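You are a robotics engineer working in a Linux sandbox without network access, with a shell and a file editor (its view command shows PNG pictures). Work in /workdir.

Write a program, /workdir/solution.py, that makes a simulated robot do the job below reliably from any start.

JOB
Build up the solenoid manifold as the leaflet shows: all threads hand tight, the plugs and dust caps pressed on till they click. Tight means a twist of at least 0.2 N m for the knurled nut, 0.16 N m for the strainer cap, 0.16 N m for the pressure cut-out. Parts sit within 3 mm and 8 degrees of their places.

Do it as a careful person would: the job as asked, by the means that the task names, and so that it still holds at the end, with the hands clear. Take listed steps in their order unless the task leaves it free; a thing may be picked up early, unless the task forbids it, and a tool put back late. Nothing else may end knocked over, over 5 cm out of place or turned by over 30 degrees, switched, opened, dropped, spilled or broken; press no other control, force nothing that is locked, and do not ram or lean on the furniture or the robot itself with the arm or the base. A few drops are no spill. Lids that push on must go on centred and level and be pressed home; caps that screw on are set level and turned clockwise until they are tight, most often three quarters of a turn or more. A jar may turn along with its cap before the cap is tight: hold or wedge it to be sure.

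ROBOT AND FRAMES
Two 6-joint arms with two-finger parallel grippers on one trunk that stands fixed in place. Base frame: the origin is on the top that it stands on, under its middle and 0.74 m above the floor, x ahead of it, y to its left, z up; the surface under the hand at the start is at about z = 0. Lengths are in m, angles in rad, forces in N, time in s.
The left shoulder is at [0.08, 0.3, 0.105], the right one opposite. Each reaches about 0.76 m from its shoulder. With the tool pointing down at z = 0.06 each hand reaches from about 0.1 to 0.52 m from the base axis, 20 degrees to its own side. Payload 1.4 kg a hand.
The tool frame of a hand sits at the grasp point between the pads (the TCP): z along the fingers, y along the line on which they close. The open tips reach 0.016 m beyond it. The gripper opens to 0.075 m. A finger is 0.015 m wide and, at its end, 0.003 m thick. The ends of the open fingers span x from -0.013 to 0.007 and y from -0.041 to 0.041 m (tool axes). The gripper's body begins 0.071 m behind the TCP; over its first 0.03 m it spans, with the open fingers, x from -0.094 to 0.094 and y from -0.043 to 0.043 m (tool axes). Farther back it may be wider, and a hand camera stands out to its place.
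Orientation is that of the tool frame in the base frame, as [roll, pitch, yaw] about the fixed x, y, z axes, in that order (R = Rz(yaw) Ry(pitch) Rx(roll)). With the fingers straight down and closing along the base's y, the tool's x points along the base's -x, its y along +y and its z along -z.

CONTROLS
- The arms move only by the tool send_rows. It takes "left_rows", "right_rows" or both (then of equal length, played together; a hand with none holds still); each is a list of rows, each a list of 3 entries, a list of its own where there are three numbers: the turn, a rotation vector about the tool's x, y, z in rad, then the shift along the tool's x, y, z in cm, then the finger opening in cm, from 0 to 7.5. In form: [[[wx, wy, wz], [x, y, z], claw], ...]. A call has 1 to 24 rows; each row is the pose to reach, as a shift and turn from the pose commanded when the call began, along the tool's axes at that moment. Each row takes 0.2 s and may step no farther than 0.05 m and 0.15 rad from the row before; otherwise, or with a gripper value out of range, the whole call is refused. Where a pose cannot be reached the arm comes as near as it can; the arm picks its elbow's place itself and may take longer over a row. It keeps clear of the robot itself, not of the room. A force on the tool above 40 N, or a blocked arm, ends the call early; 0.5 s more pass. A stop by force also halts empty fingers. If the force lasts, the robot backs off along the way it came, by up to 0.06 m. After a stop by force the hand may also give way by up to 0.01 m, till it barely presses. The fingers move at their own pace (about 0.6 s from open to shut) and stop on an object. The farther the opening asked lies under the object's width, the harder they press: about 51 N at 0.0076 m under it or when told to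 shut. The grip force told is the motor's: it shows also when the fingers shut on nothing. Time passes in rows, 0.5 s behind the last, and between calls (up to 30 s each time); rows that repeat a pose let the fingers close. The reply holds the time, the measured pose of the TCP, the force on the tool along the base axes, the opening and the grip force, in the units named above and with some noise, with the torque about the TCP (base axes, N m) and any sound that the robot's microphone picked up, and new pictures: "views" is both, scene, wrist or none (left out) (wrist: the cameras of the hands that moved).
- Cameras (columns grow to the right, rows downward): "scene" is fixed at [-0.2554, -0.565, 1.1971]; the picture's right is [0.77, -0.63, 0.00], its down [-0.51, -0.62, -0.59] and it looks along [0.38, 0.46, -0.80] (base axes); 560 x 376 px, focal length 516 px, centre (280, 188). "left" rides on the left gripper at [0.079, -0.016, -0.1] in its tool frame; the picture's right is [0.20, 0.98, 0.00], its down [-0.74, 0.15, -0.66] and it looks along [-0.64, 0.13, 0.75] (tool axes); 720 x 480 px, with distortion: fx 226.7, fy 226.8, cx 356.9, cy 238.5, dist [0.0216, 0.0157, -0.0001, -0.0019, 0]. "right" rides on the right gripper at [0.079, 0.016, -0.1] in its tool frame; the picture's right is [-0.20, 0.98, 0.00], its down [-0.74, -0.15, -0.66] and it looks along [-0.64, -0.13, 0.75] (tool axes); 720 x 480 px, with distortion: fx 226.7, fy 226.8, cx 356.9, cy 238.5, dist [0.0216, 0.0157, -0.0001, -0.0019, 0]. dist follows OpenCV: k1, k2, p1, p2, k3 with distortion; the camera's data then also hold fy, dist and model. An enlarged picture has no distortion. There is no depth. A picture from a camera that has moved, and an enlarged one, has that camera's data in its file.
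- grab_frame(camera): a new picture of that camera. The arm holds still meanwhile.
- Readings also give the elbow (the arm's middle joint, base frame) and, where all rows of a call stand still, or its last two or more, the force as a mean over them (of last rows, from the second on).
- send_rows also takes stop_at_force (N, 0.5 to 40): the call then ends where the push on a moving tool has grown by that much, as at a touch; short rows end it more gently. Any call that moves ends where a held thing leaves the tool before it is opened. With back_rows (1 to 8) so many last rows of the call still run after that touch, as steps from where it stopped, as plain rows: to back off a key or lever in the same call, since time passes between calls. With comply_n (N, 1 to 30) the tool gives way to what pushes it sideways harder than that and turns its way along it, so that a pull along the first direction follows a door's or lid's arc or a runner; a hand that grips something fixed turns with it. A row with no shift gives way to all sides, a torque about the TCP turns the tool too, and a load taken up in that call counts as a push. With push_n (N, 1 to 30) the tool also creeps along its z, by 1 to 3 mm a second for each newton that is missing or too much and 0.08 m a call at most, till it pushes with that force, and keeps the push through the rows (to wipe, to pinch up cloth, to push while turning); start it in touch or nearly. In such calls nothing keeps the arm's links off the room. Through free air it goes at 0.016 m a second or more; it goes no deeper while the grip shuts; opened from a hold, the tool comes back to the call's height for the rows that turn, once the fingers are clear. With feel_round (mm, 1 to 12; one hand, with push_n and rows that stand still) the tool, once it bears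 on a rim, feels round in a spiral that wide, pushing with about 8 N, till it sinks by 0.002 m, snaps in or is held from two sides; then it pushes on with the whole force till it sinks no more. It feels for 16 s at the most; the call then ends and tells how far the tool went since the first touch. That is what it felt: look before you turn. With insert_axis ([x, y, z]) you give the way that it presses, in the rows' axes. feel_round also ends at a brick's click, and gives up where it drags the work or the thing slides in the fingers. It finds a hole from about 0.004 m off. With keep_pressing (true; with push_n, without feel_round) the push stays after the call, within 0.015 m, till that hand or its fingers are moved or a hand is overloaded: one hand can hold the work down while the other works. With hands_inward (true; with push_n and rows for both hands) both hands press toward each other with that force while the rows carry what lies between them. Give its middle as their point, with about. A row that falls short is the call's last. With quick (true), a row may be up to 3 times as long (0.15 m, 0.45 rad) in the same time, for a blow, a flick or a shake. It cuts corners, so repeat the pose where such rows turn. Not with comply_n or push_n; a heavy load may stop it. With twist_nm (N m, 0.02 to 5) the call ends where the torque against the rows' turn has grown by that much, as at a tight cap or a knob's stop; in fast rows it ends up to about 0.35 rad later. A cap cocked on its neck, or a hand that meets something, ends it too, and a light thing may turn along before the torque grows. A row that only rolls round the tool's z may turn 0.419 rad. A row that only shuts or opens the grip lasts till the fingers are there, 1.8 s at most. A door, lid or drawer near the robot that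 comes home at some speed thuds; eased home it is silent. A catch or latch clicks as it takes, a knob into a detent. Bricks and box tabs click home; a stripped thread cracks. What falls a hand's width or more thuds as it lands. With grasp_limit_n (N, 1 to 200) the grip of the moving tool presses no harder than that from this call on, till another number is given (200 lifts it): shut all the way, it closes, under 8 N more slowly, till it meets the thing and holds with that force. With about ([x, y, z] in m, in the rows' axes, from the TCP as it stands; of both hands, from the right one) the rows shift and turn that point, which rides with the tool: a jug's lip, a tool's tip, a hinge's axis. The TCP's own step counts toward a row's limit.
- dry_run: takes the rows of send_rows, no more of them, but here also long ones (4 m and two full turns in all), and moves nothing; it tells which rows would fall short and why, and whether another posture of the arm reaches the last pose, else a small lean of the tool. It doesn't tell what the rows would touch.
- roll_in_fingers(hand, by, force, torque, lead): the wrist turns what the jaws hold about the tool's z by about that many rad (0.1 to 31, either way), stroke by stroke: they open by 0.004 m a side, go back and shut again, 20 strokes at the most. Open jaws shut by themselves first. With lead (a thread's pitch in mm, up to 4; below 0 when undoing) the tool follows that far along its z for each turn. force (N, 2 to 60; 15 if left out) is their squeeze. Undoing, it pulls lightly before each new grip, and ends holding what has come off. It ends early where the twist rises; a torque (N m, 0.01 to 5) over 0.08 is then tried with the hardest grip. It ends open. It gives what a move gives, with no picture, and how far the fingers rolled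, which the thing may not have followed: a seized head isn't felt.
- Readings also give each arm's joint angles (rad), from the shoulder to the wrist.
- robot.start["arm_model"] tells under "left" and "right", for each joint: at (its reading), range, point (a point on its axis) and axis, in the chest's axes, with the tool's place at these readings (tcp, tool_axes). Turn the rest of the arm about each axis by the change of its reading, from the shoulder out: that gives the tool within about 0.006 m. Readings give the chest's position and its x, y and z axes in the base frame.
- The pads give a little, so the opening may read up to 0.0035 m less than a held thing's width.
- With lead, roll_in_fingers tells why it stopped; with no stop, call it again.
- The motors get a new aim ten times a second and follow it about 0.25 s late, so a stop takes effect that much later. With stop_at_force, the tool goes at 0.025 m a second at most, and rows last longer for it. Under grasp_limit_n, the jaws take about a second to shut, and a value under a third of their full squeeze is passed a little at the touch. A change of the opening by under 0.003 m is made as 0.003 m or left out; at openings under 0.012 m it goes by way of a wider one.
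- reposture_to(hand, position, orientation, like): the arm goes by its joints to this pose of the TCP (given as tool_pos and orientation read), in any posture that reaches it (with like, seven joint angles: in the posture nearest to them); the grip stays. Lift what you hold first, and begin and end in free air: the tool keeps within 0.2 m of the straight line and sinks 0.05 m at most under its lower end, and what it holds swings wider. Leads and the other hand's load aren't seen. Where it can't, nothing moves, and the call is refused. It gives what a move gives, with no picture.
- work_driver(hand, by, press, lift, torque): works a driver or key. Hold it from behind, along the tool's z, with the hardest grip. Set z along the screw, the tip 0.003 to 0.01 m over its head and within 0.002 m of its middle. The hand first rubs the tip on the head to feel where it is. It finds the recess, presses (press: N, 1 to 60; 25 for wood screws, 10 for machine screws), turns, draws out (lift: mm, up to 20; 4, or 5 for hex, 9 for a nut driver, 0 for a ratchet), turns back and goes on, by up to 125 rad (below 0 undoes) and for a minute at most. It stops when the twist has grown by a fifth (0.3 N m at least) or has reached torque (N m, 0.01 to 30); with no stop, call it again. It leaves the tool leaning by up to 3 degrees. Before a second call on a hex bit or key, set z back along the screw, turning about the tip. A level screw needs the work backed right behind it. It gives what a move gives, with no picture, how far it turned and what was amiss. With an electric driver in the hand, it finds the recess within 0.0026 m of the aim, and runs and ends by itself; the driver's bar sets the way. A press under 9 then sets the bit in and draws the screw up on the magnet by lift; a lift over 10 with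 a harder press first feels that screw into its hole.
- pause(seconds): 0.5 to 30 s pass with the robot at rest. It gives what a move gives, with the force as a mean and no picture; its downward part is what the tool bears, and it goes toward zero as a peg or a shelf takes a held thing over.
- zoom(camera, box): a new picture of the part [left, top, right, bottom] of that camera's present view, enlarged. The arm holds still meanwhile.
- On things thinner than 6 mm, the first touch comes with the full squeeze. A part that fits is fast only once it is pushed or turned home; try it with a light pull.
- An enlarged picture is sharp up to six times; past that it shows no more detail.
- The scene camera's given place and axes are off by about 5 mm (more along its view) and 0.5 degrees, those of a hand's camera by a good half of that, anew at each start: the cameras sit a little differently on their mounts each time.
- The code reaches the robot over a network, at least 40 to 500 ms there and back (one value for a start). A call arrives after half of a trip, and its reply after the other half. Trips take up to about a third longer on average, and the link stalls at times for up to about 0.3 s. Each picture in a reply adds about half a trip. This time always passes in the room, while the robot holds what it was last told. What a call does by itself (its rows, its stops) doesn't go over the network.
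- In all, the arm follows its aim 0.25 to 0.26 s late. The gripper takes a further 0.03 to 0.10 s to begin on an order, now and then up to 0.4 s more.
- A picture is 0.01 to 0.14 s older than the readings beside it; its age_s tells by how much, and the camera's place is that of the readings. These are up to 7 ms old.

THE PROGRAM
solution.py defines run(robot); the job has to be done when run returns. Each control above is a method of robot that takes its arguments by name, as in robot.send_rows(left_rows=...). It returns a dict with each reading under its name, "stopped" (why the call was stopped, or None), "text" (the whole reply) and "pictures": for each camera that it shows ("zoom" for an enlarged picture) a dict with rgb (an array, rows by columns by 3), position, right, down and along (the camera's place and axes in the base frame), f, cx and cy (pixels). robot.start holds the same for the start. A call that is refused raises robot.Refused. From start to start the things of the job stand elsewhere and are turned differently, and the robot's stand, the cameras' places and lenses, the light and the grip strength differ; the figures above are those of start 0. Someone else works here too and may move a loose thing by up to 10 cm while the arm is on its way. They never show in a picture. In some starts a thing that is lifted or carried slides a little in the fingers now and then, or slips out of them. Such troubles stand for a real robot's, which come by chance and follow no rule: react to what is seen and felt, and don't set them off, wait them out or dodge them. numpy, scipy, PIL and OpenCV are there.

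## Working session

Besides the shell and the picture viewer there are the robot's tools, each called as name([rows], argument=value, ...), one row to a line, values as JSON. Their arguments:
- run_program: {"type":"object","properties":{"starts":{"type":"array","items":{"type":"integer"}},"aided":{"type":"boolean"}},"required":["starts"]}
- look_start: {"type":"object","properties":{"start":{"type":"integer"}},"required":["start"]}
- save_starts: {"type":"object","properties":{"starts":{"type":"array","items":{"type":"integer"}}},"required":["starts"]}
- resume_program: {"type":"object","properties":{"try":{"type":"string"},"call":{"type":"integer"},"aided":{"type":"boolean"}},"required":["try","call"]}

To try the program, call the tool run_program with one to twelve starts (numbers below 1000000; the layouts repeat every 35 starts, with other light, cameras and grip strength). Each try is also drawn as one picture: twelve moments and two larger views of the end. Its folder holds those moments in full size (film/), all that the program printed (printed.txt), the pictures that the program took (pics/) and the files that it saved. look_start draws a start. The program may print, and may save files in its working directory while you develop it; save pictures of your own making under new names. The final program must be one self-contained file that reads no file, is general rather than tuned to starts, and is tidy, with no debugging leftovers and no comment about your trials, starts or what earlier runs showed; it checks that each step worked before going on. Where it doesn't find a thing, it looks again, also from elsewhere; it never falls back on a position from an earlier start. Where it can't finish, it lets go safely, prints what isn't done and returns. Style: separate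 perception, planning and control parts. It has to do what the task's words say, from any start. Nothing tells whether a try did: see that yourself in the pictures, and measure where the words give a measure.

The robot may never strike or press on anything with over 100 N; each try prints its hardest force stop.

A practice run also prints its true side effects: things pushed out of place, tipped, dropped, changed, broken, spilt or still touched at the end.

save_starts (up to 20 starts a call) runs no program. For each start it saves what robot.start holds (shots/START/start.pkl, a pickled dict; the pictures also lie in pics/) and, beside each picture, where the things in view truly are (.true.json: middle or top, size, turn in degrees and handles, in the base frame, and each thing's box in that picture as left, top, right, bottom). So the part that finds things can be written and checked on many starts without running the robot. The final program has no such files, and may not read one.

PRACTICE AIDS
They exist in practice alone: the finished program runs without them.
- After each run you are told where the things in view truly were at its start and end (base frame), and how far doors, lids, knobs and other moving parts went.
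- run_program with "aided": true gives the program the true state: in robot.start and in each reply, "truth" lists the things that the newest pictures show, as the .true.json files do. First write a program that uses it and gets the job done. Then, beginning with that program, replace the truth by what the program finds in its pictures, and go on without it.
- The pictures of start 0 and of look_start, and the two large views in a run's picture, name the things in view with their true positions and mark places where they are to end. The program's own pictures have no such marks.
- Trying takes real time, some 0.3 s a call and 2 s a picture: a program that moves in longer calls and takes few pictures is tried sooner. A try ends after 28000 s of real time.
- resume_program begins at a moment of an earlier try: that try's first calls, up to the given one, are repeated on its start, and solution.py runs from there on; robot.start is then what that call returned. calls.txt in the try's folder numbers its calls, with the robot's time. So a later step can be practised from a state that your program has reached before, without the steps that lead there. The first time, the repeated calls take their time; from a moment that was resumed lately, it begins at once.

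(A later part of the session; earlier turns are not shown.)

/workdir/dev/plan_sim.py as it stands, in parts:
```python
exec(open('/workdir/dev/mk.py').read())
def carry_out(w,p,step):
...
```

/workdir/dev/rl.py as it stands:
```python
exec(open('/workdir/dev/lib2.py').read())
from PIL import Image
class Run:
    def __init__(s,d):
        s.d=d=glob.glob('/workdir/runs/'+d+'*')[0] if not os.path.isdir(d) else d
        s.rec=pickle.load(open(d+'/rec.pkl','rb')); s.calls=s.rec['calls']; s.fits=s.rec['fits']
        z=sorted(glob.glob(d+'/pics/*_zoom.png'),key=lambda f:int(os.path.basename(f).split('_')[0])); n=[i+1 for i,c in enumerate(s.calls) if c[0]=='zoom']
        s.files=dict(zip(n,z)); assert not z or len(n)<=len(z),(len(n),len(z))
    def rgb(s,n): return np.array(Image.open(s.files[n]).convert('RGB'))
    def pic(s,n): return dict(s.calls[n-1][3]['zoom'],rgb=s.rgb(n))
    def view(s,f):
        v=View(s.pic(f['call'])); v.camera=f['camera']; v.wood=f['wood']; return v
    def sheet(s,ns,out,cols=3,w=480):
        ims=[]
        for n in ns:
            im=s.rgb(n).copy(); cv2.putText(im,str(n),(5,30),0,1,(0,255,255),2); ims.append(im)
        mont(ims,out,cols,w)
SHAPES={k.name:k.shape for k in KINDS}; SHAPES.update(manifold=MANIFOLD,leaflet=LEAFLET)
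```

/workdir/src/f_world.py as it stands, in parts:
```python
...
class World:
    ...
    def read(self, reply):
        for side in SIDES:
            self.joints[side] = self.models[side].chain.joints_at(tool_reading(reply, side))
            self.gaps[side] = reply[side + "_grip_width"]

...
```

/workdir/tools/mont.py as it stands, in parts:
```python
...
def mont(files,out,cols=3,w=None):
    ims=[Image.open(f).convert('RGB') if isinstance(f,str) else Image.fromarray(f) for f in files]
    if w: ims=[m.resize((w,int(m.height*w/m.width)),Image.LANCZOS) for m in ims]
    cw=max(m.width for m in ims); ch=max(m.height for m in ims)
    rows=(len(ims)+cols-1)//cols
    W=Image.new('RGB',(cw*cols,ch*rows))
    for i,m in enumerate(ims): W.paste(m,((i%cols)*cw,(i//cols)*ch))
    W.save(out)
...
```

```bash
cd /workdir && awk '/== fit_on coil plug/{f=1} f' runs/026_start2/log.txt | grep -v "zoom\|arrive\|presence" | cut -c1-150 | head -90
```

```text
== fit_on coil plug [321.8 296.1 114.1] 592s
[317 596s] send l 6  gap 24.4 g 27.0 F [0.5, 0.6, 0.8] T [-0.04, 0.01, 0.02]  
    miss 0.3 -0.7 0.1 0.1 0.1 0.3
    AT hover  [ 0.6  0.4 83.1] tilt [0.1 0.1] turn -0.01
    fit left manifold q0.64 n1077 s0.2 | 0.0 0.2 0.0 0.0 -0.0 -0.0
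    fit left blue coil q0.33 n334 s0.3 | -0.3 -0.1 0.1 -0.4 0.3 0.0
    fit left coil plug q0.51 n455 s2.1 | -0.9 -0.1 1.9 -0.2 -0.4 0.2
    fit left coil plug q0.47 n456 s0.5 | -0.9 -0.1 2.0 -0.1 -0.6 0.2
[319 598s] send l 4  gap 24.4 g 26.8 F [0.2, 0.5, 0.2] T [0.03, 0.02, 0.0]  
    miss -0.1 -0.1 1.5 -0.1 -0.4 -0.2
[320 599s] send l 3  gap 24.4 g 27.5 F [-1.2, 0.3, 0.6] T [-0.02, -0.01, -0.03]  
    miss 0.0 0.0 -0.3 0.1 0.0 -0.3
    AT hover  [-0.1  0.  79.7] tilt [0.1 0.1] turn 0.00
[321 601s] send l 6  gap 24.4 g 27.3 F [2.1, -0.3, 4.3] T [-0.01, -0.01, 0.0]  
    miss -0.1 -0.0 3.4 0.1 0.3 -0.1
    AT lower  [ 0.  -0.3 74.9] tilt [0.  0.3] turn 0.00
    fit left manifold q0.63 n1066 s2.7 | 0.6 0.3 -0.2 0.0 -0.0 -0.0
    fit left blue coil q0.36 n269 s1.0 | -0.3 -0.3 0.1 -0.8 0.5 -0.2
    fit left coil plug q0.46 n465 s1.7 | -0.5 0.0 0.6 -0.2 0.7 -0.0
    fit left coil plug q0.45 n467 s0.4 | -0.4 0.1 0.6 -0.1 0.6 -0.1
[323 603s] send l 3  gap 24.4 g 27.6 F [1.9, -0.9, 4.9] T [0.07, 0.08, 0.05]  
    miss -1.1 0.5 4.1 0.0 0.3 -0.1
    AT lower  [-0.4 -1.3 75.6] tilt [0.  0.3] turn 0.00
[324 604s] send l 1 {'grasp_limit_n': 35} gap 24.4 g 27.9 F [3.5, -0.3, 5.5] T [0.06, 0.12, 0.0]  
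[325 606s] send l 5  gap 24.4 g 27.9 F [0.1, -0.1, 11.3] T [0.0, 0.21, 0.02]  
[326 607s] send l 4  gap 24.4 g 27.7 F [-0.8, 0.3, 15.7] T [0.04, 0.31, 0.0]  
[327 608s] send l 2  gap 24.4 g 27.1 F [0.6, 0.7, 2.6] T [0.02, 0.21, 0.0]  
    AT press False [-0.1 -1.2 73.1] tilt [0.  0.3] turn 0.00
[328 609s] send l 1  gap 33.4 g 0.0 F [0.7, -0.6, 1.8] T [-0.01, 0.03, 0.01]  
[329 610s] send l 4  gap 33.4 g 0.1 F [-1.6, -0.3, -1.3] T [0.02, 0.0, 0.05]  
    miss 0.1 0.3 -1.9 0.0 0.3 0.1
[330 612s] send l 3  gap 33.4 g 0.1 F [-2.3, 0.6, -1.3] T [0.0, -0.04, 0.01]  
    miss -0.0 0.4 -2.3 -0.0 0.0 0.0
[331 613s] send l 1 {'grasp_limit_n': 30} gap 0.0 g 35.2 F [0.2, 0.0, 0.0] T [-0.01, -0.03, 0.02]  
[332 614s] send l 3  gap 0.0 g 35.3 F [0.4, -0.7, -0.1] T [0.03, 0.04, 0.0]  
    miss 0.5 -0.2 1.8 0.0 0.2 -0.1
[333 616s] send l 3  gap 0.0 g 35.0 F [0.5, 0.0, 0.6] T [0.03, 0.03, -0.05]  
    miss -0.5 0.1 -0.9 0.0 0.4 -0.1
[334 617s] send l 5  gap 0.0 g 34.5 F [1.8, -1.0, 3.6] T [0.01, -0.01, 0.05]  
    miss -0.2 0.6 1.4 -0.2 -0.1 -0.1
[335 619s] send l 7  gap 0.0 g 34.7 F [-0.6, 0.2, 17.4] T [0.08, 0.28, -0.03]  
[336 621s] send l 4  gap 0.0 g 34.6 F [-0.5, 0.4, 21.5] T [-0.07, 0.29, -0.01]  
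[337 622s] send l 4  gap 0.0 g 35.1 F [0.0, 1.0, 26.8] T [-0.02, 0.45, 0.03]  
[338 623s] send l 4  gap 0.0 g 35.3 F [-2.5, 0.3, 27.7] T [-0.03, 0.33, 0.01]  
[339 625s] send l 4  gap 0.0 g 35.5 F [-0.6, -1.3, -0.9] T [0.01, -0.01, 0.01]  
[340 626s] send l 3  gap 0.0 g 35.1 F [-0.6, 0.3, -1.1] T [0.01, -0.01, -0.01]  
    miss -0.5 -0.7 -3.2 -0.1 0.1 -0.1
[341 627s] send l 1  gap 33.0 g 0.1 F [-5.3, -0.3, -3.4] T [-0.02, -0.05, 0.0]  
== looks_seated coil plug [321.9 296.9  88. ] 627s
    fit left manifold q0.66 n1075 s1.8 | -0.4 0.6 -0.1 0.0 0.1 0.1
    fit left coil plug q0.56 n471 s6.0 | 0.1 -0.8 0.9 2.2 0.9 -0.9
  SEATED coil plug True [-71.7 -38.8  70.9] [-0.7  1.5 -1.2] sd 1.0 TRUTH coil plug [0.325, 0.297, 0.088] y-95.0 t7 [0.068, 0.109]
  plan coil plug cpu 0.0 l(0.329 0.296) t0 o4 c0.6
== grasp coil plug [322.3 295.7  89. ] 627s
[343 629s] send l 3 {'grasp_limit_n': 50} gap 33.0 g 0.0 F [0.5, 1.4, 0.7] T [-0.04, -0.02, -0.04]  
    fit left coil plug q0.56 n547 s9.2 | -0.2 -0.4 -0.1 1.5 0.2 -0.3
[345 630s] send l 3  gap 33.0 g 0.0 F [0.1, 0.6, 0.1] T [-0.03, 0.01, -0.02]  
    miss -0.7 -0.0 1.3 -0.4 -0.2 0.1
    fit left coil plug q0.62 n548 s1.7 | -0.1 0.3 0.3 1.2 0.1 0.0
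[347 632s] send l 3  gap 33.0 g 0.0 F [-1.2, 0.3, 0.5] T [-0.04, 0.04, -0.01]  
    miss -0.1 -0.0 -0.4 0.2 0.1 -0.1
[348 634s] send l 5  gap 33.0 g 0.0 F [0.3, 0.9, 1.7] T [-0.06, 0.03, -0.02]  
    miss 0.5 -0.5 -0.1 0.2 -0.0 -0.0
[349 635s] send l 3  gap 33.0 g 0.1 F [0.0, -0.3, 0.6] T [-0.02, 0.01, 0.0]  
    miss -0.1 0.1 0.7 0.2 -0.0 -0.0
[350 636s] send l 1 {'grasp_limit_n': 30} gap 24.4 g 29.9 F [1.8, -0.2, 0.7] T [0.03, -0.05, -0.03]  
== fit_on coil plug [322.3 296.   89. ] 636s
[351 638s] send l 4  gap 24.4 g 29.7 F [0.3, -1.1, 0.6] T [0.06, 0.03, -0.02]  
    miss 0.3 0.2 -0.3 0.6 0.3 -0.4
    AT lower  [-0.5  0.1 71.2] tilt [0.6 0.4] turn 0.01
[352 638s] send l 1 {'grasp_limit_n': 35} gap 24.4 g 29.9 F [-0.4, -1.0, 1.3] T [0.07, 0.07, 0.01]  
[353 640s] send l 5  gap 24.4 g 29.4 F [-0.3, -0.2, 10.7] T [-0.01, 0.09, 0.02]  
[354 641s] send l 4  gap 24.4 g 29.4 F [-0.7, 0.3, 16.8] T [-0.01, 0.26, 0.0]  
[355 642s] send l 2  gap 24.4 g 29.6 F [-2.5, -0.1, -0.3] T [-0.01, 0.13, -0.12]  
    AT press False [-0.4  0.2 71. ] tilt [0.2 0.2] turn 0.01
[356 643s] send l 1  gap 33.4 g 0.0 F [-1.3, -0.5, -0.3] T [0.0, 0.06, -0.03]  
[357 645s] send l 4  gap 33.4 g 0.0 F [-1.6, -0.3, -0.7] T [0.02, -0.01, 0.04]  
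    miss -0.0 0.2 -2.4 0.0 0.2 0.1
[358 646s] send l 3  gap 33.4 g 0.1 F [-2.0, -0.1, -1.2] T [0.0, -0.04, 0.0]  
    miss 0.2 0.6 -2.8 -0.0 -0.1 0.0
[359 648s] send l 1 {'grasp_limit_n': 30} gap 0.0 g 20.0 F [-0.2, -0.6, -0.1] T [0.02, -0.01, 0.0]  
[360 648s] send l 1 {'grasp_limit_n': 30} gap 0.0 g 19.7 F [0.4, -1.3, 0.5] T [0.01, 0.01, 0.01]  
[361 649s] send l 1 {'grasp_limit_n': 30} gap 0.0 g 20.3 F [0.5, -0.1, 0.4] T [0.03, -0.02, 0.02]  
[362 650s] send l 1 {'grasp_limit_n': 30} gap 0.0 g 20.2 F [1.2, -0.2, 1.1] T [-0.03, -0.01, 0.0]  
[363 651s] send l 3  gap 0.0 g 19.9 F [0.4, -0.6, -0.3] T [0.03, 0.05, -0.03]  
    miss 0.7 0.4 1.7 0.0 0.1 -0.3
[364 652s] send l 3  gap 0.0 g 20.8 F [0.6, -0.5, 1.0] T [0.0, 0.02, -0.03]  
    miss 0.8 0.1 -0.1 0.0 0.1 -0.0
[365 654s] send l 3  gap 0.0 g 20.6 F [1.7, -0.3, 0.3] T [0.04, 0.02, 0.02]  
    miss -0.3 -0.1 -0.9 0.0 0.4 -0.0
```

```bash
cd /workdir && cat > /tmp/t6.py <<'E'
exec(open('/workdir/dev/mk.py').read())
ims=[]
for d,ns in (('026_start2',(318,342,373)),('026_start0',(558,)),('026_start8',(517,)),('026_start13',(589,))):
    R=Run(d)
    for n in ns:
        n=min(R.files,key=lambda k:abs(k-n)); im=R.rgb(n).copy(); cv2.putText(im,d[9:]+' '+str(n),(5,30),0,1,(0,255,255),2); ims.append(im)
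mont(ims,'/tmp/p.png',3,620)
E
python3 /tmp/t6.py; for s in 0 8 13; do echo "-- $s"; awk '/== fit_on coil plug/{f=1} f' runs/026_start$s/log.txt | grep "gap 0.0\|AT" | awk '{ if ($1=="AT") print; else { match($0,/F \[[^]]*\] T \[[^]]*\].*/); s=substr($0,RSTART,RLENGTH); split(s,a,/[][,]/); if (a[4]+0>8 || s ~ /snap/) print $1, s } }' | cut -c1-100; done
```

```text
-- 0
    AT hover  [-0.2  0.  82.9] tilt [ 0.  -0.3] turn -0.00
    AT hover  [ 0.  -0.  79.1] tilt [0.  0.2] turn -0.00
    AT caught [ 0.1  2.1 76.9] tilt [ 0.  -0.4] turn 0.00
    AT stir  [ 0.   0.1 76.9] tilt [-0.1  0.2] turn -0.00
    AT lower  [ 0.3  0.2 76. ] tilt [-0.1  0.2] turn -0.00
    AT lower  [ 0.3 -0.2 75.6] tilt [-0.1  0.4] turn 0.00
    AT press False [ 0.7 -0.4 72.4] tilt [-0.1  0.6] turn 0.00
[553 F [-1.0, -1.2, 17.1] T [0.06, 0.07, 0.03]  
[554 F [-0.5, -0.4, 21.7] T [-0.03, 0.05, 0.01]  heard: snap
-- 8
    AT hover  [-0.3 -0.7 82.6] tilt [0.2 0.3] turn 0.00
    AT hover  [-0.3  0.3 80. ] tilt [ 0.1 -0. ] turn 0.00
    AT lower  [ 0.7 -1.6 75.4] tilt [-0.3  0. ] turn 0.00
    AT lower  [ 0.4 -1.1 75.6] tilt [-0.3 -0. ] turn 0.00
    AT press False [-0.1 -0.7 72.3] tilt [-0.3 -0. ] turn -0.00
[444 F [0.9, -1.0, 16.6] T [0.0, 0.06, 0.0]  
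[445 F [-0.5, -0.5, 22.9] T [-0.03, -0.04, 0.06]  
[446 F [-1.3, 1.4, 23.5] T [-0.07, -0.05, -0.02]  
[447 F [-0.1, -0.3, 26.9] T [-0.11, -0.06, 0.03]  
    AT lower  [ 0.5 -0.2 69.7] tilt [-0.2  0.5] turn 0.01
    AT press False [ 0.5 -0.4 69.4] tilt [-0.3  0.4] turn 0.01
[479 F [1.9, -1.8, 19.0] T [-0.04, 0.07, 0.03]  
[480 F [-1.7, 1.0, 20.5] T [-0.07, 0.01, 0.01]  
[481 F [-2.0, 0.6, 24.0] T [-0.09, -0.12, -0.02]  
[482 F [-0.3, -0.2, 26.6] T [-0.06, -0.03, -0.04]  
    AT lower  [-0.  -0.1 69.8] tilt [-0.2  0.3] turn 0.01
    AT press False [ 0.1 -0.5 69.7] tilt [-0.4  0.3] turn 0.01
[510 F [0.5, -1.0, 17.9] T [-0.01, -0.08, -0.02]  
[511 F [-0.9, 1.5, 19.9] T [-0.14, -0.05, -0.01]  
[512 F [0.6, -0.3, 26.1] T [-0.02, 0.01, 0.06]  
[513 F [-0.6, -2.0, 28.8] T [-0.14, -0.12, 0.06]  
-- 13
    AT hover  [-0.4 -0.1 81.6] tilt [-0.2  0.5] turn 0.00
    AT hover  [-0.2  0.2 80.4] tilt [-0.1 -0.1] turn 0.00
    AT lower  [-0.6 -0.5 75.4] tilt [-0.1  0.4] turn 0.01
    AT lower  [-0.1 -0.5 75.3] tilt [-0.   0.4] turn 0.01
    AT press False [-0.2 -0.9 71.7] tilt [0.  0.3] turn 0.00
[552 F [-0.2, 0.9, 15.6] T [0.01, -0.03, 0.0]  
[553 F [-1.2, 0.5, 20.6] T [-0.03, 0.03, -0.03]  
[554 F [-0.8, 0.3, 24.9] T [-0.03, 0.01, -0.02]  
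[555 F [-2.4, 0.5, 26.0] T [0.02, 0.1, -0.03]  
    AT lower  [-0.5 -0.1 70.6] tilt [0.7 0.6] turn -0.00
    AT press False [-0.8 -0.2 70.5] tilt [0.2 0.3] turn -0.00
[582 F [0.3, 0.5, 16.7] T [0.04, 0.05, 0.0]  
[583 F [-0.9, -0.1, 21.3] T [0.01, 0.1, -0.03]  
[584 F [-2.3, 0.6, 23.5] T [-0.01, 0.13, -0.05]  
[585 F [-1.1, 0.9, 28.0] T [0.05, -0.06, 0.0]  
[586 F [-3.6, 1.5, -3.3] T [-0.01, -0.02, -0.04]  heard: snap
```

View /tmp/p.png

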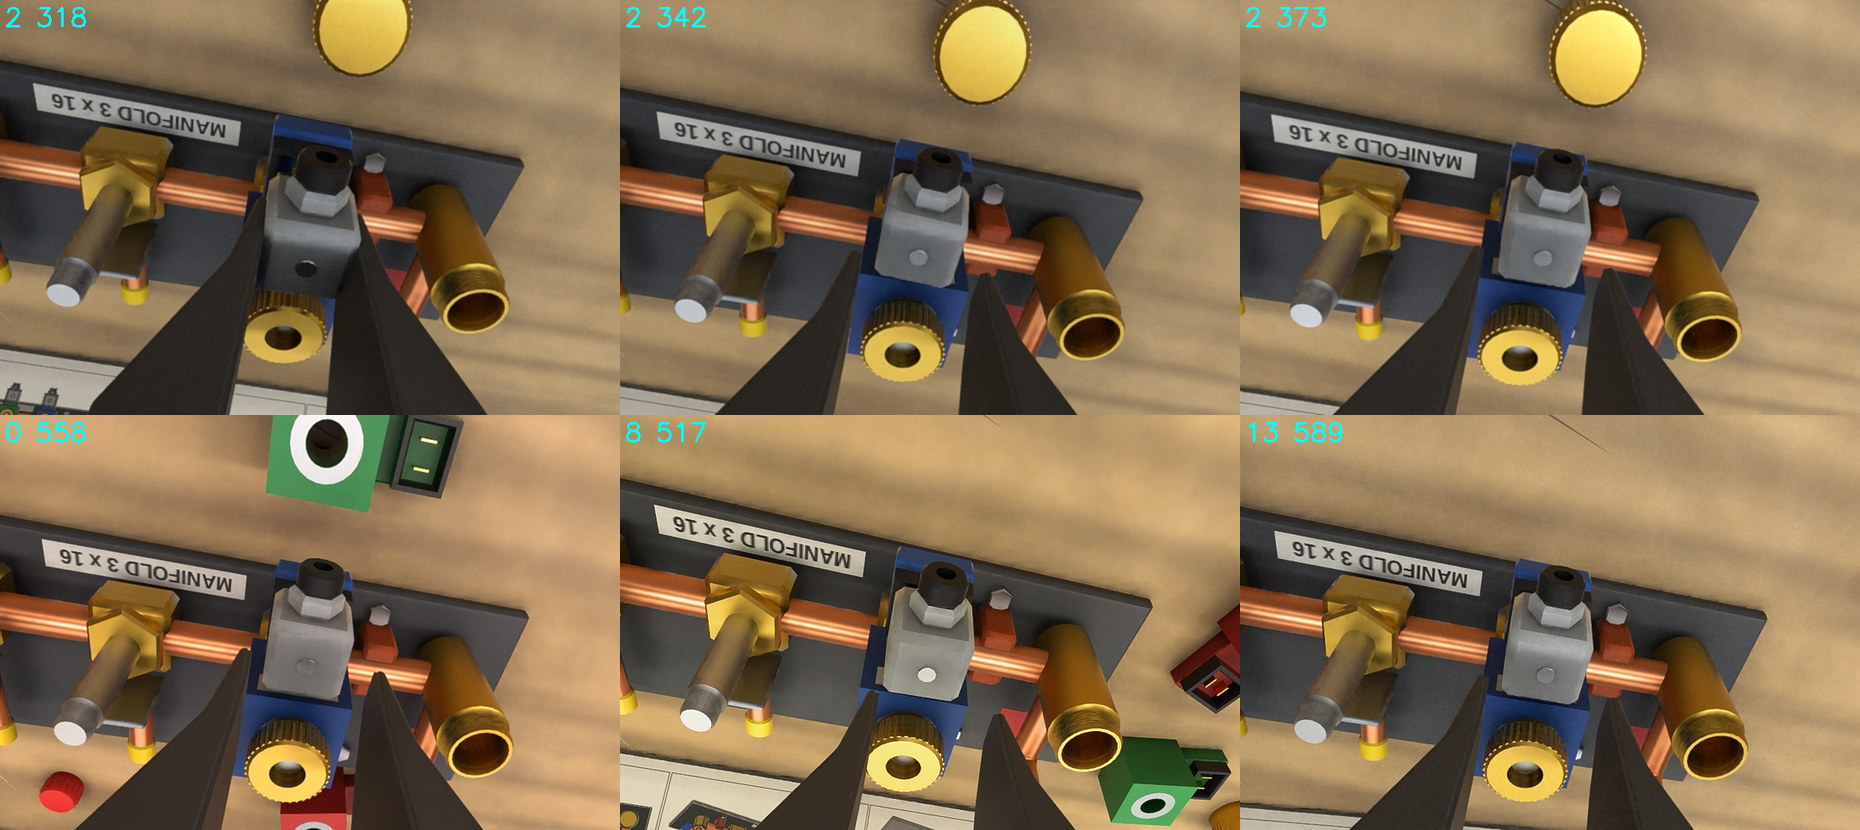

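```bash
cd /workdir && awk '/== fit_on seal ring/{f=1} /#### done seal/{f=0} f' runs/026_start8/log.txt | grep -v "zoom\|arrive\|presence\|miss" | cut -c1-130 | head -60; grep "  plan seal" runs/026_start{8,2,13}/log.txt | cut -c1-160 | head -14
```

```text
== fit_on seal ring [333.   11.2 120.2] 172s
[121 174s] send l 4  gap 20.1 g 4.6 F [0.9, -1.9, 0.9] T [-0.01, 0.02, 0.0]  
    AT hover  [  0.6  -0.6 110.9] tilt [0.3 0.3] turn -0.00
    fit left manifold q0.57 n1112 s9.9 | -0.8 -0.7 0.4 -0.1 0.0 -0.1
    fit left seal ring q0.53 n141 s0.9 | -0.5 -0.2 -0.6 -0.0 0.1 -0.0
    fit left seal ring q0.55 n138 s0.2 | -0.7 -0.4 -0.8 -0.3 0.4 0.1
[123 176s] send l 3  gap 20.1 g 3.3 F [3.8, -5.1, 2.5] T [0.01, 0.08, -0.02]  
[124 178s] send l 3  gap 20.1 g 3.4 F [-0.1, 0.4, -1.4] T [-0.05, 0.02, -0.04]  
[125 179s] send l 3  gap 20.1 g 4.7 F [0.1, -0.1, -0.7] T [0.02, 0.01, -0.01]  
    AT hover  [ -0.3   0.1 107.7] tilt [ 0. -0.] turn 0.00
[126 181s] send l 7  gap 20.1 g 3.9 F [2.9, -4.1, 3.9] T [-0.04, -0.01, 0.0]  
    AT caught [  1.    0.3 102.9] tilt [-0.4 -0.4] turn 0.00
[127 183s] send l 10  gap 20.1 g 4.1 F [-1.3, 1.8, -0.6] T [-0.03, -0.02, 0.0]  
    AT stir  [  1.2   0.7 104.2] tilt [-0.5 -0.4] turn 0.01
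[128 185s] send l 4  gap 20.1 g 4.1 F [2.2, -2.0, 3.3] T [-0.01, 0.02, -0.04]  
    AT caught [  1.7   0.7 103.4] tilt [-0.6 -0.4] turn 0.01
[129 189s] send l 16  gap 20.1 g 4.1 F [-0.7, 2.5, -1.5] T [-0.03, -0.02, 0.04]  
    AT stir  [  1.    0.5 104.5] tilt [-0.4 -0.4] turn 0.00
[130 190s] send l 4  gap 20.1 g 4.0 F [1.4, -1.4, 3.5] T [0.02, 0.11, 0.02]  
    AT caught [  2.    0.8 103.5] tilt [-0.6 -0.4] turn 0.00
[131 195s] send l 22  gap 20.1 g 4.0 F [-0.3, 0.5, -0.3] T [0.01, 0.02, 0.02]  
    AT stir  [  1.8  -0.1 103.9] tilt [-0.4 -0.4] turn 0.00
[132 196s] send l 4  gap 20.1 g 3.9 F [-3.1, 3.2, 0.1] T [0.0, 0.04, 0.07]  
!! TROUBLE the seal ring catches on its seat < lower < fit_on < do < _subset < run < <module> < _run_code < _run_module_as_main
[133 198s] send l 4  gap 20.1 g 4.0 F [-1.5, 2.0, -1.3] T [0.0, -0.02, 0.02]  
[134 199s] send l 1 {'grasp_limit_n': 5} gap 20.1 g 4.9 F [-1.7, 1.7, -2.0] T [-0.04, 0.01, -0.01]  
  plan seal ring cpu 0.0 l(0.337 0.012) t1 o4 c1.0
== carry seal ring [336.5   8.2 124. ] 199s
[135 200s] send l 2  gap 20.1 g 3.9 F [0.6, -0.9, 1.7] T [0.01, -0.03, -0.01]  
    fit left manifold q0.73 n1494 s1.3 | 0.4 0.0 -0.0 -0.0 -0.0 0.0
    fit left manifold q0.64 n1132 s1.5 | 0.2 0.1 -0.2 0.0 -0.0 0.0
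    fit left seal ring q0.54 n141 s0.8 | 0.3 0.1 0.6 -0.2 0.8 0.1
    fit left seal ring q0.54 n144 s0.2 | 0.2 -0.1 0.4 -0.7 1.7 0.0
== fit_on seal ring [335.6  10.7 121.8] 200s
[138 202s] send l 4  gap 20.1 g 4.4 F [1.9, -1.8, 1.4] T [0.03, 0.0, -0.04]  
    AT hover  [  0.   -0.1 109.5] tilt [0.1 0.4] turn -0.00
    fit left manifold q0.57 n1155 s7.8 | -0.9 -0.6 0.2 -0.1 0.1 -0.1
    fit left seal ring q0.52 n144 s1.6 | -0.4 -0.2 -1.2 0.0 0.2 0.1
    fit left seal ring q0.53 n145 s0.2 | -0.6 -0.3 -1.5 -0.3 0.9 -0.0
[140 204s] send l 3  gap 20.1 g 3.9 F [2.6, -3.2, 1.3] T [0.01, 0.06, -0.02]  
[141 205s] send l 3  gap 20.1 g 4.6 F [1.6, -2.3, 1.0] T [0.04, 0.0, -0.02]  
[142 206s] send l 3  gap 20.1 g 4.5 F [3.5, -6.1, 2.5] T [0.0, 0.04, 0.01]  
[143 208s] send l 3  gap 20.1 g 3.8 F [-2.0, 1.6, -1.6] T [0.01, -0.01, -0.02]  
[144 209s] send l 3  gap 20.1 g 4.0 F [-0.7, 0.0, -0.4] T [-0.01, 0.01, 0.01]  
    AT hover  [  1.2   0.5 108.8] tilt [-0.2 -0.3] turn 0.00
[145 212s] send l 8  gap 22.8 g 7.5 F [-1.9, 1.9, -0.7] T [-0.01, 0.04, 0.02]  
    AT lower  [ 0.3 -1.  96.3] tilt [0.1 0.3] turn 0.00
    fit left manifold q0.59 n1138 s0.1 | 0.0 0.2 0.1 0.0 0.0 -0.0
    fit left seal ring q0.52 n148 s12.6 | -0.0 -0.5 0.8 -0.3 -0.4 -0.2
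    fit left seal ring q0.68 n137 s3.9 | 1.7 0.1 3.6 1.8 -5.6 -0.1
[147 215s] send l 10  gap 22.8 g 8.3 F [-3.7, 4.5, -2.4] T [0.03, -0.02, -0.07]  
[148 217s] send l 8  gap 22.8 g 8.3 F [0.7, 0.6, 1.7] T [0.01, 0.02, 0.0]  
[149 220s] send l 8  gap 22.8 g 7.8 F [-0.9, -1.1, 0.1] T [0.05, -0.04, 0.04]  
    AT lower  [-0.4  0.5 62.4] tilt [ 0.1 -0.3] turn 0.00
[150 221s] send l 1  gap 30.9 g 0.0 F [-0.9, 0.6, 0.7] T [0.11, -0.02, -0.02]  
[151 223s] send l 8  gap 30.9 g 0.1 F [-2.1, 2.1, -1.2] T [-0.01, -0.03, -0.01]  
== looks_seated seal ring [335.7  11.9  52.1] 223s
    fit left manifold q0.57 n1132 s0.4 | 0.2 0.2 -0.3 0.0 -0.0 -0.0
    fit left seal ring q0.75 n160 s0.4 | 0.4 0.1 1.2 -0.0 -0.4 0.0
  SEATED seal ring True [-71.9   0.2  48.8] [ 0.2 -0.   0. ] sd 1.2 TRUTH seal ring [0.336, 0.014, 0.052] y19.0 t0 [0.048, 0.056]
runs/026_start8/log.txt:  plan seal ring cpu 0.5 l(0.202 0.100) t0 o9 c1.3 | l(0.336 0.012) t0 o4 c1.2
runs/026_start8/log.txt:  plan seal ring cpu 0.4 l(0.203 0.100) t0 o9 c0.8 | l(0.336 0.012) t0 o4 c1.2
runs/026_start8/log.txt:  plan seal ring cpu 0.0 l(0.336 0.012) t0 o4 c1.3
runs/026_start8/log.txt:  plan seal ring cpu 0.0 l(0.337 0.012) t1 o4 c1.0
runs/026_start2/log.txt:  plan seal ring cpu 0.2 l(0.552 0.513) t-22 o9 c1.8 | l(0.365 0.293) t-22 o4 c3.3
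runs/026_start2/log.txt:  plan seal ring cpu 0.2 l(0.553 0.514) t-22 o9 c1.4 | l(0.365 0.293) t-22 o4 c3.3
runs/026_start2/log.txt:  plan seal ring cpu 0.1 l(0.365 0.293) t-22 o4 c2.9
runs/026_start2/log.txt:  plan seal ring cpu 0.1 l(0.361 0.294) t-19 o4 c2.3
runs/026_start2/log.txt:  plan seal ring cpu 0.1 l(0.365 0.294) t-8 o4 c0.9
runs/026_start2/log.txt:  plan seal ring cpu 0.1 l(0.366 0.297) t6 o4 c2.6
runs/026_start2/log.txt:  plan seal ring cpu 0.1 l(0.362 0.300) t17 o4 c2.8
runs/026_start13/log.txt:  plan seal ring cpu 0.4 l(0.326 0.372) t-7 o9 c1.0 | l(0.434 0.306) t-7 o4 c1.1
runs/026_start13/log.txt:  plan seal ring cpu 0.4 l(0.326 0.374) t-7 o9 c1.2 | l(0.433 0.307) t-7 o4 c1.1
runs/026_start13/log.txt:  plan seal ring cpu 0.1 l(0.432 0.307) t-7 o4 c1.1
```

```bash
cd /workdir && ls && wc -l src/*.py dev/*.py && cat build.sh && cat src/head.py src/a_geometry.py
```

```text
__pycache__
build.sh
dev
old
pics
runs
shots
solution.py
src
start0
tools
   222 src/a_geometry.py
   232 src/b_models.py
    79 src/c_kinematics.py
   256 src/d_vision.py
   136 src/e_belief.py
   298 src/f_world.py
   194 src/g_finder.py
   325 src/h_planning.py
     9 src/head.py
   265 src/i_control.py
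   409 src/j_job.py
    70 dev/ba.py
    48 dev/ba1.py
    38 dev/batch.py
    16 dev/cmdfit.py
     3 dev/col0.py
   302 dev/collect_survey.py
    26 dev/colours.py
    41 dev/common0.py
    50 dev/common1.py
     7 dev/err0.py
    28 dev/exp1.py
   117 dev/exp2.py
    31 dev/ident_eval.py
     8 dev/ident_pics.py
     9 dev/ident_show.py
    43 dev/kin0.py
     6 dev/lib0.py
     6 dev/lib1.py
     5 dev/lib2.py
    86 dev/logging_layer.py
    27 dev/man0.py
    45 dev/man1.py
    57 dev/mk.py
    27 dev/parts0.py
    18 dev/parts1.py
    35 dev/plan_sim.py
    22 dev/refit.py
    18 dev/rl.py
    13 dev/selfcol.py
     9 dev/subset.py
    32 dev/surv_eval.py
    22 dev/survey.py
    26 dev/sysid.py
    89 dev/vis0.py
  3805 total
#!/bin/bash
# usage: build.sh [dev files...]  -> solution.py
cd /workdir
python3 - "$@" <<'P'
import sys,glob
parts=[open(f).read().strip('\n') for f in ['src/head.py']+sorted(glob.glob('src/[a-z]_*.py'))+sys.argv[1:]]
open('solution.py','w').write('\n\n\n'.join(parts).replace('Rotation\n\n\n# ===','Rotation\n\n# ===')+'\n')
P
python3 -m py_compile solution.py && wc -l solution.py
import collections
import contextlib
import functools
import itertools

import cv2
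import numpy as np
from scipy.spatial.transform import Rotation

# =====================================================================================================================
# Geometry: poses are 4 x 4 matrices, lengths are in metres unless a name or a docstring says otherwise
# =====================================================================================================================

MM = 1e-3
DEG = np.pi / 180
X, Y, Z = np.eye(3)
RANDOM = np.random.default_rng(0)


def rot(vector):
    return cv2.Rodrigues(np.asarray(vector, float))[0]


def rotvec(matrix):
    return Rotation.from_matrix(matrix[:3, :3]).as_rotvec()


def pose(position=(0, 0, 0), turn=(0, 0, 0)):
    """A pose from a position and a rotation, which is a vector or a matrix."""
    result = np.eye(4)
    result[:3, :3] = turn if np.ndim(turn) == 2 else rot(turn)
    result[:3, 3] = position
    return result


def inv(frame):
    return pose(-frame[:3, :3].T @ frame[:3, 3], frame[:3, :3].T)


def apply(frame, points):
    return np.asarray(points, float) @ frame[:3, :3].T + frame[:3, 3]


def nudged(frame, step):
    """The frame shifted by step[:3] and turned about its own origin by step[3:], both in the outer axes."""
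    return pose(frame[:3, 3] + step[:3], rot(step[3:]) @ frame[:3, :3])


def shifted(frame, shift):
    return pose(frame[:3, 3] + shift, frame[:3, :3])


def difference(to, start):
    """The step with which nudged() takes one frame to the other."""
    return np.r_[to[:3, 3] - start[:3, 3], rotvec(to[:3, :3] @ start[:3, :3].T)]


def separation(one, other):
    """How far apart two frames are: the distance and the angle."""
    return np.linalg.norm(difference(one, other).reshape(2, 3), axis=1)


def unit(vectors):
    return vectors / (np.linalg.norm(vectors, axis=-1, keepdims=True) + 1e-12)


def heading(vector):
    return np.arctan2(vector[1], vector[0])


def turn_between(a, b):
    """The shortest rotation vector that takes direction a to direction b."""
    axis = np.cross(a, b)
    return unit(axis) * np.arctan2(np.linalg.norm(axis), np.dot(a, b))


class Solid:
    """A convex body lofted through rings of corners, with one colour class."""

    def __init__(self, rings, colour, sharp=True):
        rings = np.asarray(rings, float)
        count, sides = rings.shape[:2]
        self.colour, self.sharp, self.rings = colour, sharp, rings
        self.corners = rings.reshape(-1, 3)
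        self.middle = (self.corners.min(0) + self.corners.max(0)) / 2
        self.half = np.ptp(self.corners, axis=0) / 2
        self.radius = np.linalg.norm(self.corners - self.middle, axis=1).max()
        ahead = np.roll(rings, -1, axis=1)
        walls = np.cross(ahead[1:] - rings[:-1], rings[1:] - ahead[:-1]).reshape(-1, 3)
        caps = [np.cross(ring, np.roll(ring, -1, axis=0)).sum(0) for ring in (rings[0], rings[-1])]
        spots = np.r_[(rings[:-1] + rings[1:] + ahead[:-1] + ahead[1:]).reshape(-1, 3) / 4, rings[[0, -1]].mean(1)]
        normals = unit(np.r_[walls, caps])
        self.normals = normals * np.sign(((spots - self.corners.mean(0)) * normals).sum(1))[:, None]
        self.offsets = (self.normals * spots).sum(1)
        index = np.arange(count * sides).reshape(count, sides)
        foot, top = np.full((1, sides), len(walls)), np.full((1, sides), len(walls) + 1)
        self.edges = np.r_[np.c_[index.ravel(), np.roll(index, -1, 1).ravel()],
                           np.c_[index[:-1].ravel(), index[1:].ravel()]]
        self.faces = np.r_[np.c_[np.r_[foot, index[:-1]].ravel(), np.r_[index[:-1], top].ravel()],
                           np.c_[index[:-1].ravel(), np.roll(index[:-1], 1, 1).ravel()]]
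        self.creases = (self.normals[self.faces[:, 0]] * self.normals[self.faces[:, 1]]).sum(1) < np.cos(28 * DEG)

    def moved(self, frame):
        return Solid(apply(frame, self.rings), self.colour, self.sharp)

    def outline(self, eye):
        """The edges that can show from a viewpoint: creases with a face toward it, and the silhouette."""
        facing = (self.normals @ eye > self.offsets)[self.faces]
        return np.flatnonzero((facing[:, 0] != facing[:, 1]) | (self.creases & facing.any(1)))

    def hit(self, eye, rays):
        """Which unit rays from the eye meet the body, how far off, and on which face."""
        toward = self.middle - eye
        along = rays @ toward
        near = np.flatnonzero((along > 0) & (toward @ toward - along ** 2 < self.radius ** 2))
        rate = rays[near] @ self.normals.T
        reach = (self.offsets - 1e-5 - self.normals @ eye) / np.where(np.abs(rate) < 1e-9, 1e-9, rate)
        entries = np.where(rate < 0, reach, -np.inf)
        entry = entries.max(1, initial=-np.inf)
        met = (entry > 0) & (entry < np.where(rate > 0, reach, np.inf).min(1, initial=np.inf))
        return near[met], entry[met], entries[met].argmax(1)

    def distance(self, points):
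        """A close lower bound of the points' distance from the body; below zero inside it."""
        return (points @ self.normals.T - self.offsets).max(1)


def placed(rings, at, axis):
    """Rings given in millimetres about the z axis, turned onto another axis and put at a place."""
    return (np.asarray(rings, float) @ rot(turn_between(Z, axis)).T + at) * MM


def lathe(profile, colour, at=(0, 0, 0), axis=Z, sides=32, phase=0.0, sharp=True):
    """A turned or, with few sides, a faceted body from (radius, height) pairs in millimetres."""
    angles = phase + 2 * np.pi * np.arange(sides) / sides
    grow = 1 / np.cos(np.pi / sides) if sides <= 8 else 2 / (1 + np.cos(np.pi / sides))
    return Solid(placed([np.c_[r * grow * np.cos(angles), r * grow * np.sin(angles), np.full(sides, z)]
                         for r, z in profile], at, axis), colour, sharp)


def rod(radius, low, high, colour, **place):
    return lathe([(radius, low), (radius, high)], colour, **place)


def block(xs, ys, zs, colour, bevel=0.0, at=(0, 0, 0), sharp=True):
    """A box between limits in millimetres, with its edges bevelled if asked."""
    def ring(z, inset, cut):
        (x0, x1), (y0, y1) = (xs[0] + inset, xs[1] - inset), (ys[0] + inset, ys[1] - inset)
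        if not bevel:
            return [(x0, y0, z), (x1, y0, z), (x1, y1, z), (x0, y1, z)]
        return [(x0 + cut, y0, z), (x1 - cut, y0, z), (x1, y0 + cut, z), (x1, y1 - cut, z),
                (x1 - cut, y1, z), (x0 + cut, y1, z), (x0, y1 - cut, z), (x0, y0 + cut, z)]

    levels = [(zs[0], 0, 0), (zs[1], 0, 0)]
    if bevel:
        levels = [(zs[0], bevel, 0.01), (zs[0] + bevel, 0, bevel), (zs[1] - bevel, 0, bevel), (zs[1], bevel, 0.01)]
    return Solid(placed([ring(*level) for level in levels], at, Z), colour, sharp)


def tube(inner, outer, low, high, colour, sides=20):
    """A hollow cylinder as a list of convex staves."""
    staves = []
    for k in range(sides):
        a, b = (np.array([np.cos(t), np.sin(t)]) * 2 / (1 + np.cos(np.pi / sides))
                for t in 2 * np.pi * np.array([k - 0.01, k + 1.01]) / sides)
        staves.append(Solid(np.array([[(*p, z) for p in (inner * a, outer * a, outer * b, inner * b)]
                                      for z in (low, high)]) * MM, colour))
    return staves


class Shape:
    """Solids that belong together."""

    def __init__(self, solids):
        self.solids = solids
        self.corners = np.concatenate([solid.corners for solid in solids])
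        self.middle = (self.corners.min(0) + self.corners.max(0)) / 2
        self.half = np.ptp(self.corners, axis=0) / 2
        self.radius = np.linalg.norm(self.corners - self.middle, axis=1).max()


def box_distance(thing, points):
    """The points' distance from the bounding box of a solid or a shape."""
    beyond = np.abs(points - thing.middle) - thing.half
    outside = np.maximum(beyond, 0)
    return np.sqrt(np.einsum("ij,ij->i", outside, outside)) + np.minimum(beyond.max(1), 0)


class Body:
    """A shape at a pose."""

    def __init__(self, shape, frame):
        self.shape, self.frame = shape, frame

    @property
    def middle(self):
        return apply(self.frame, self.shape.middle)


def clearances(bodies, centres, radii, most):
    """How far each sphere is from the nearest of the bodies, up to a most."""
    result = np.full(len(centres), float(most))
    low, high = (centres - radii[:, None]).min(0, initial=9), (centres + radii[:, None]).max(0, initial=-9)
    for body in bodies:
        if np.linalg.norm(body.middle - np.clip(body.middle, low, high)) > body.shape.radius + most:
            continue
        local = apply(inv(body.frame), centres)
        near = np.flatnonzero(box_distance(body.shape, local) - radii < result)
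        local, sizes = local[near], radii[near]
        for solid in body.shape.solids if len(near) else ():
            rough = box_distance(solid, local) - sizes
            close = np.flatnonzero(rough < result[near])
            exact = np.maximum(rough[close], solid.distance(local[close]) - sizes[close])
            result[near[close]] = np.minimum(result[near[close]], exact)
    return result


def carrying(offset):
    """Takes a step of a frame to the step of a point that rides with it at an offset."""
    return np.block([[np.eye(3), np.cross(offset, np.eye(3))], [np.zeros((3, 3)), np.eye(3)]])


def turning(frame):
    """Takes a step from a frame's axes to the outer ones."""
    return np.kron(np.eye(2), frame[:3, :3])


def spread_of(shifts, turns, frame=np.eye(4), about=np.zeros(3)):
    """The covariance of a pose from deviations along a frame's axes; it turns about a point off its origin."""
    carry = carrying(-about) @ turning(frame)
    return carry @ np.diag(np.r_[np.broadcast_to(shifts, 3), np.broadcast_to(turns, 3)] ** 2) @ carry.T
```

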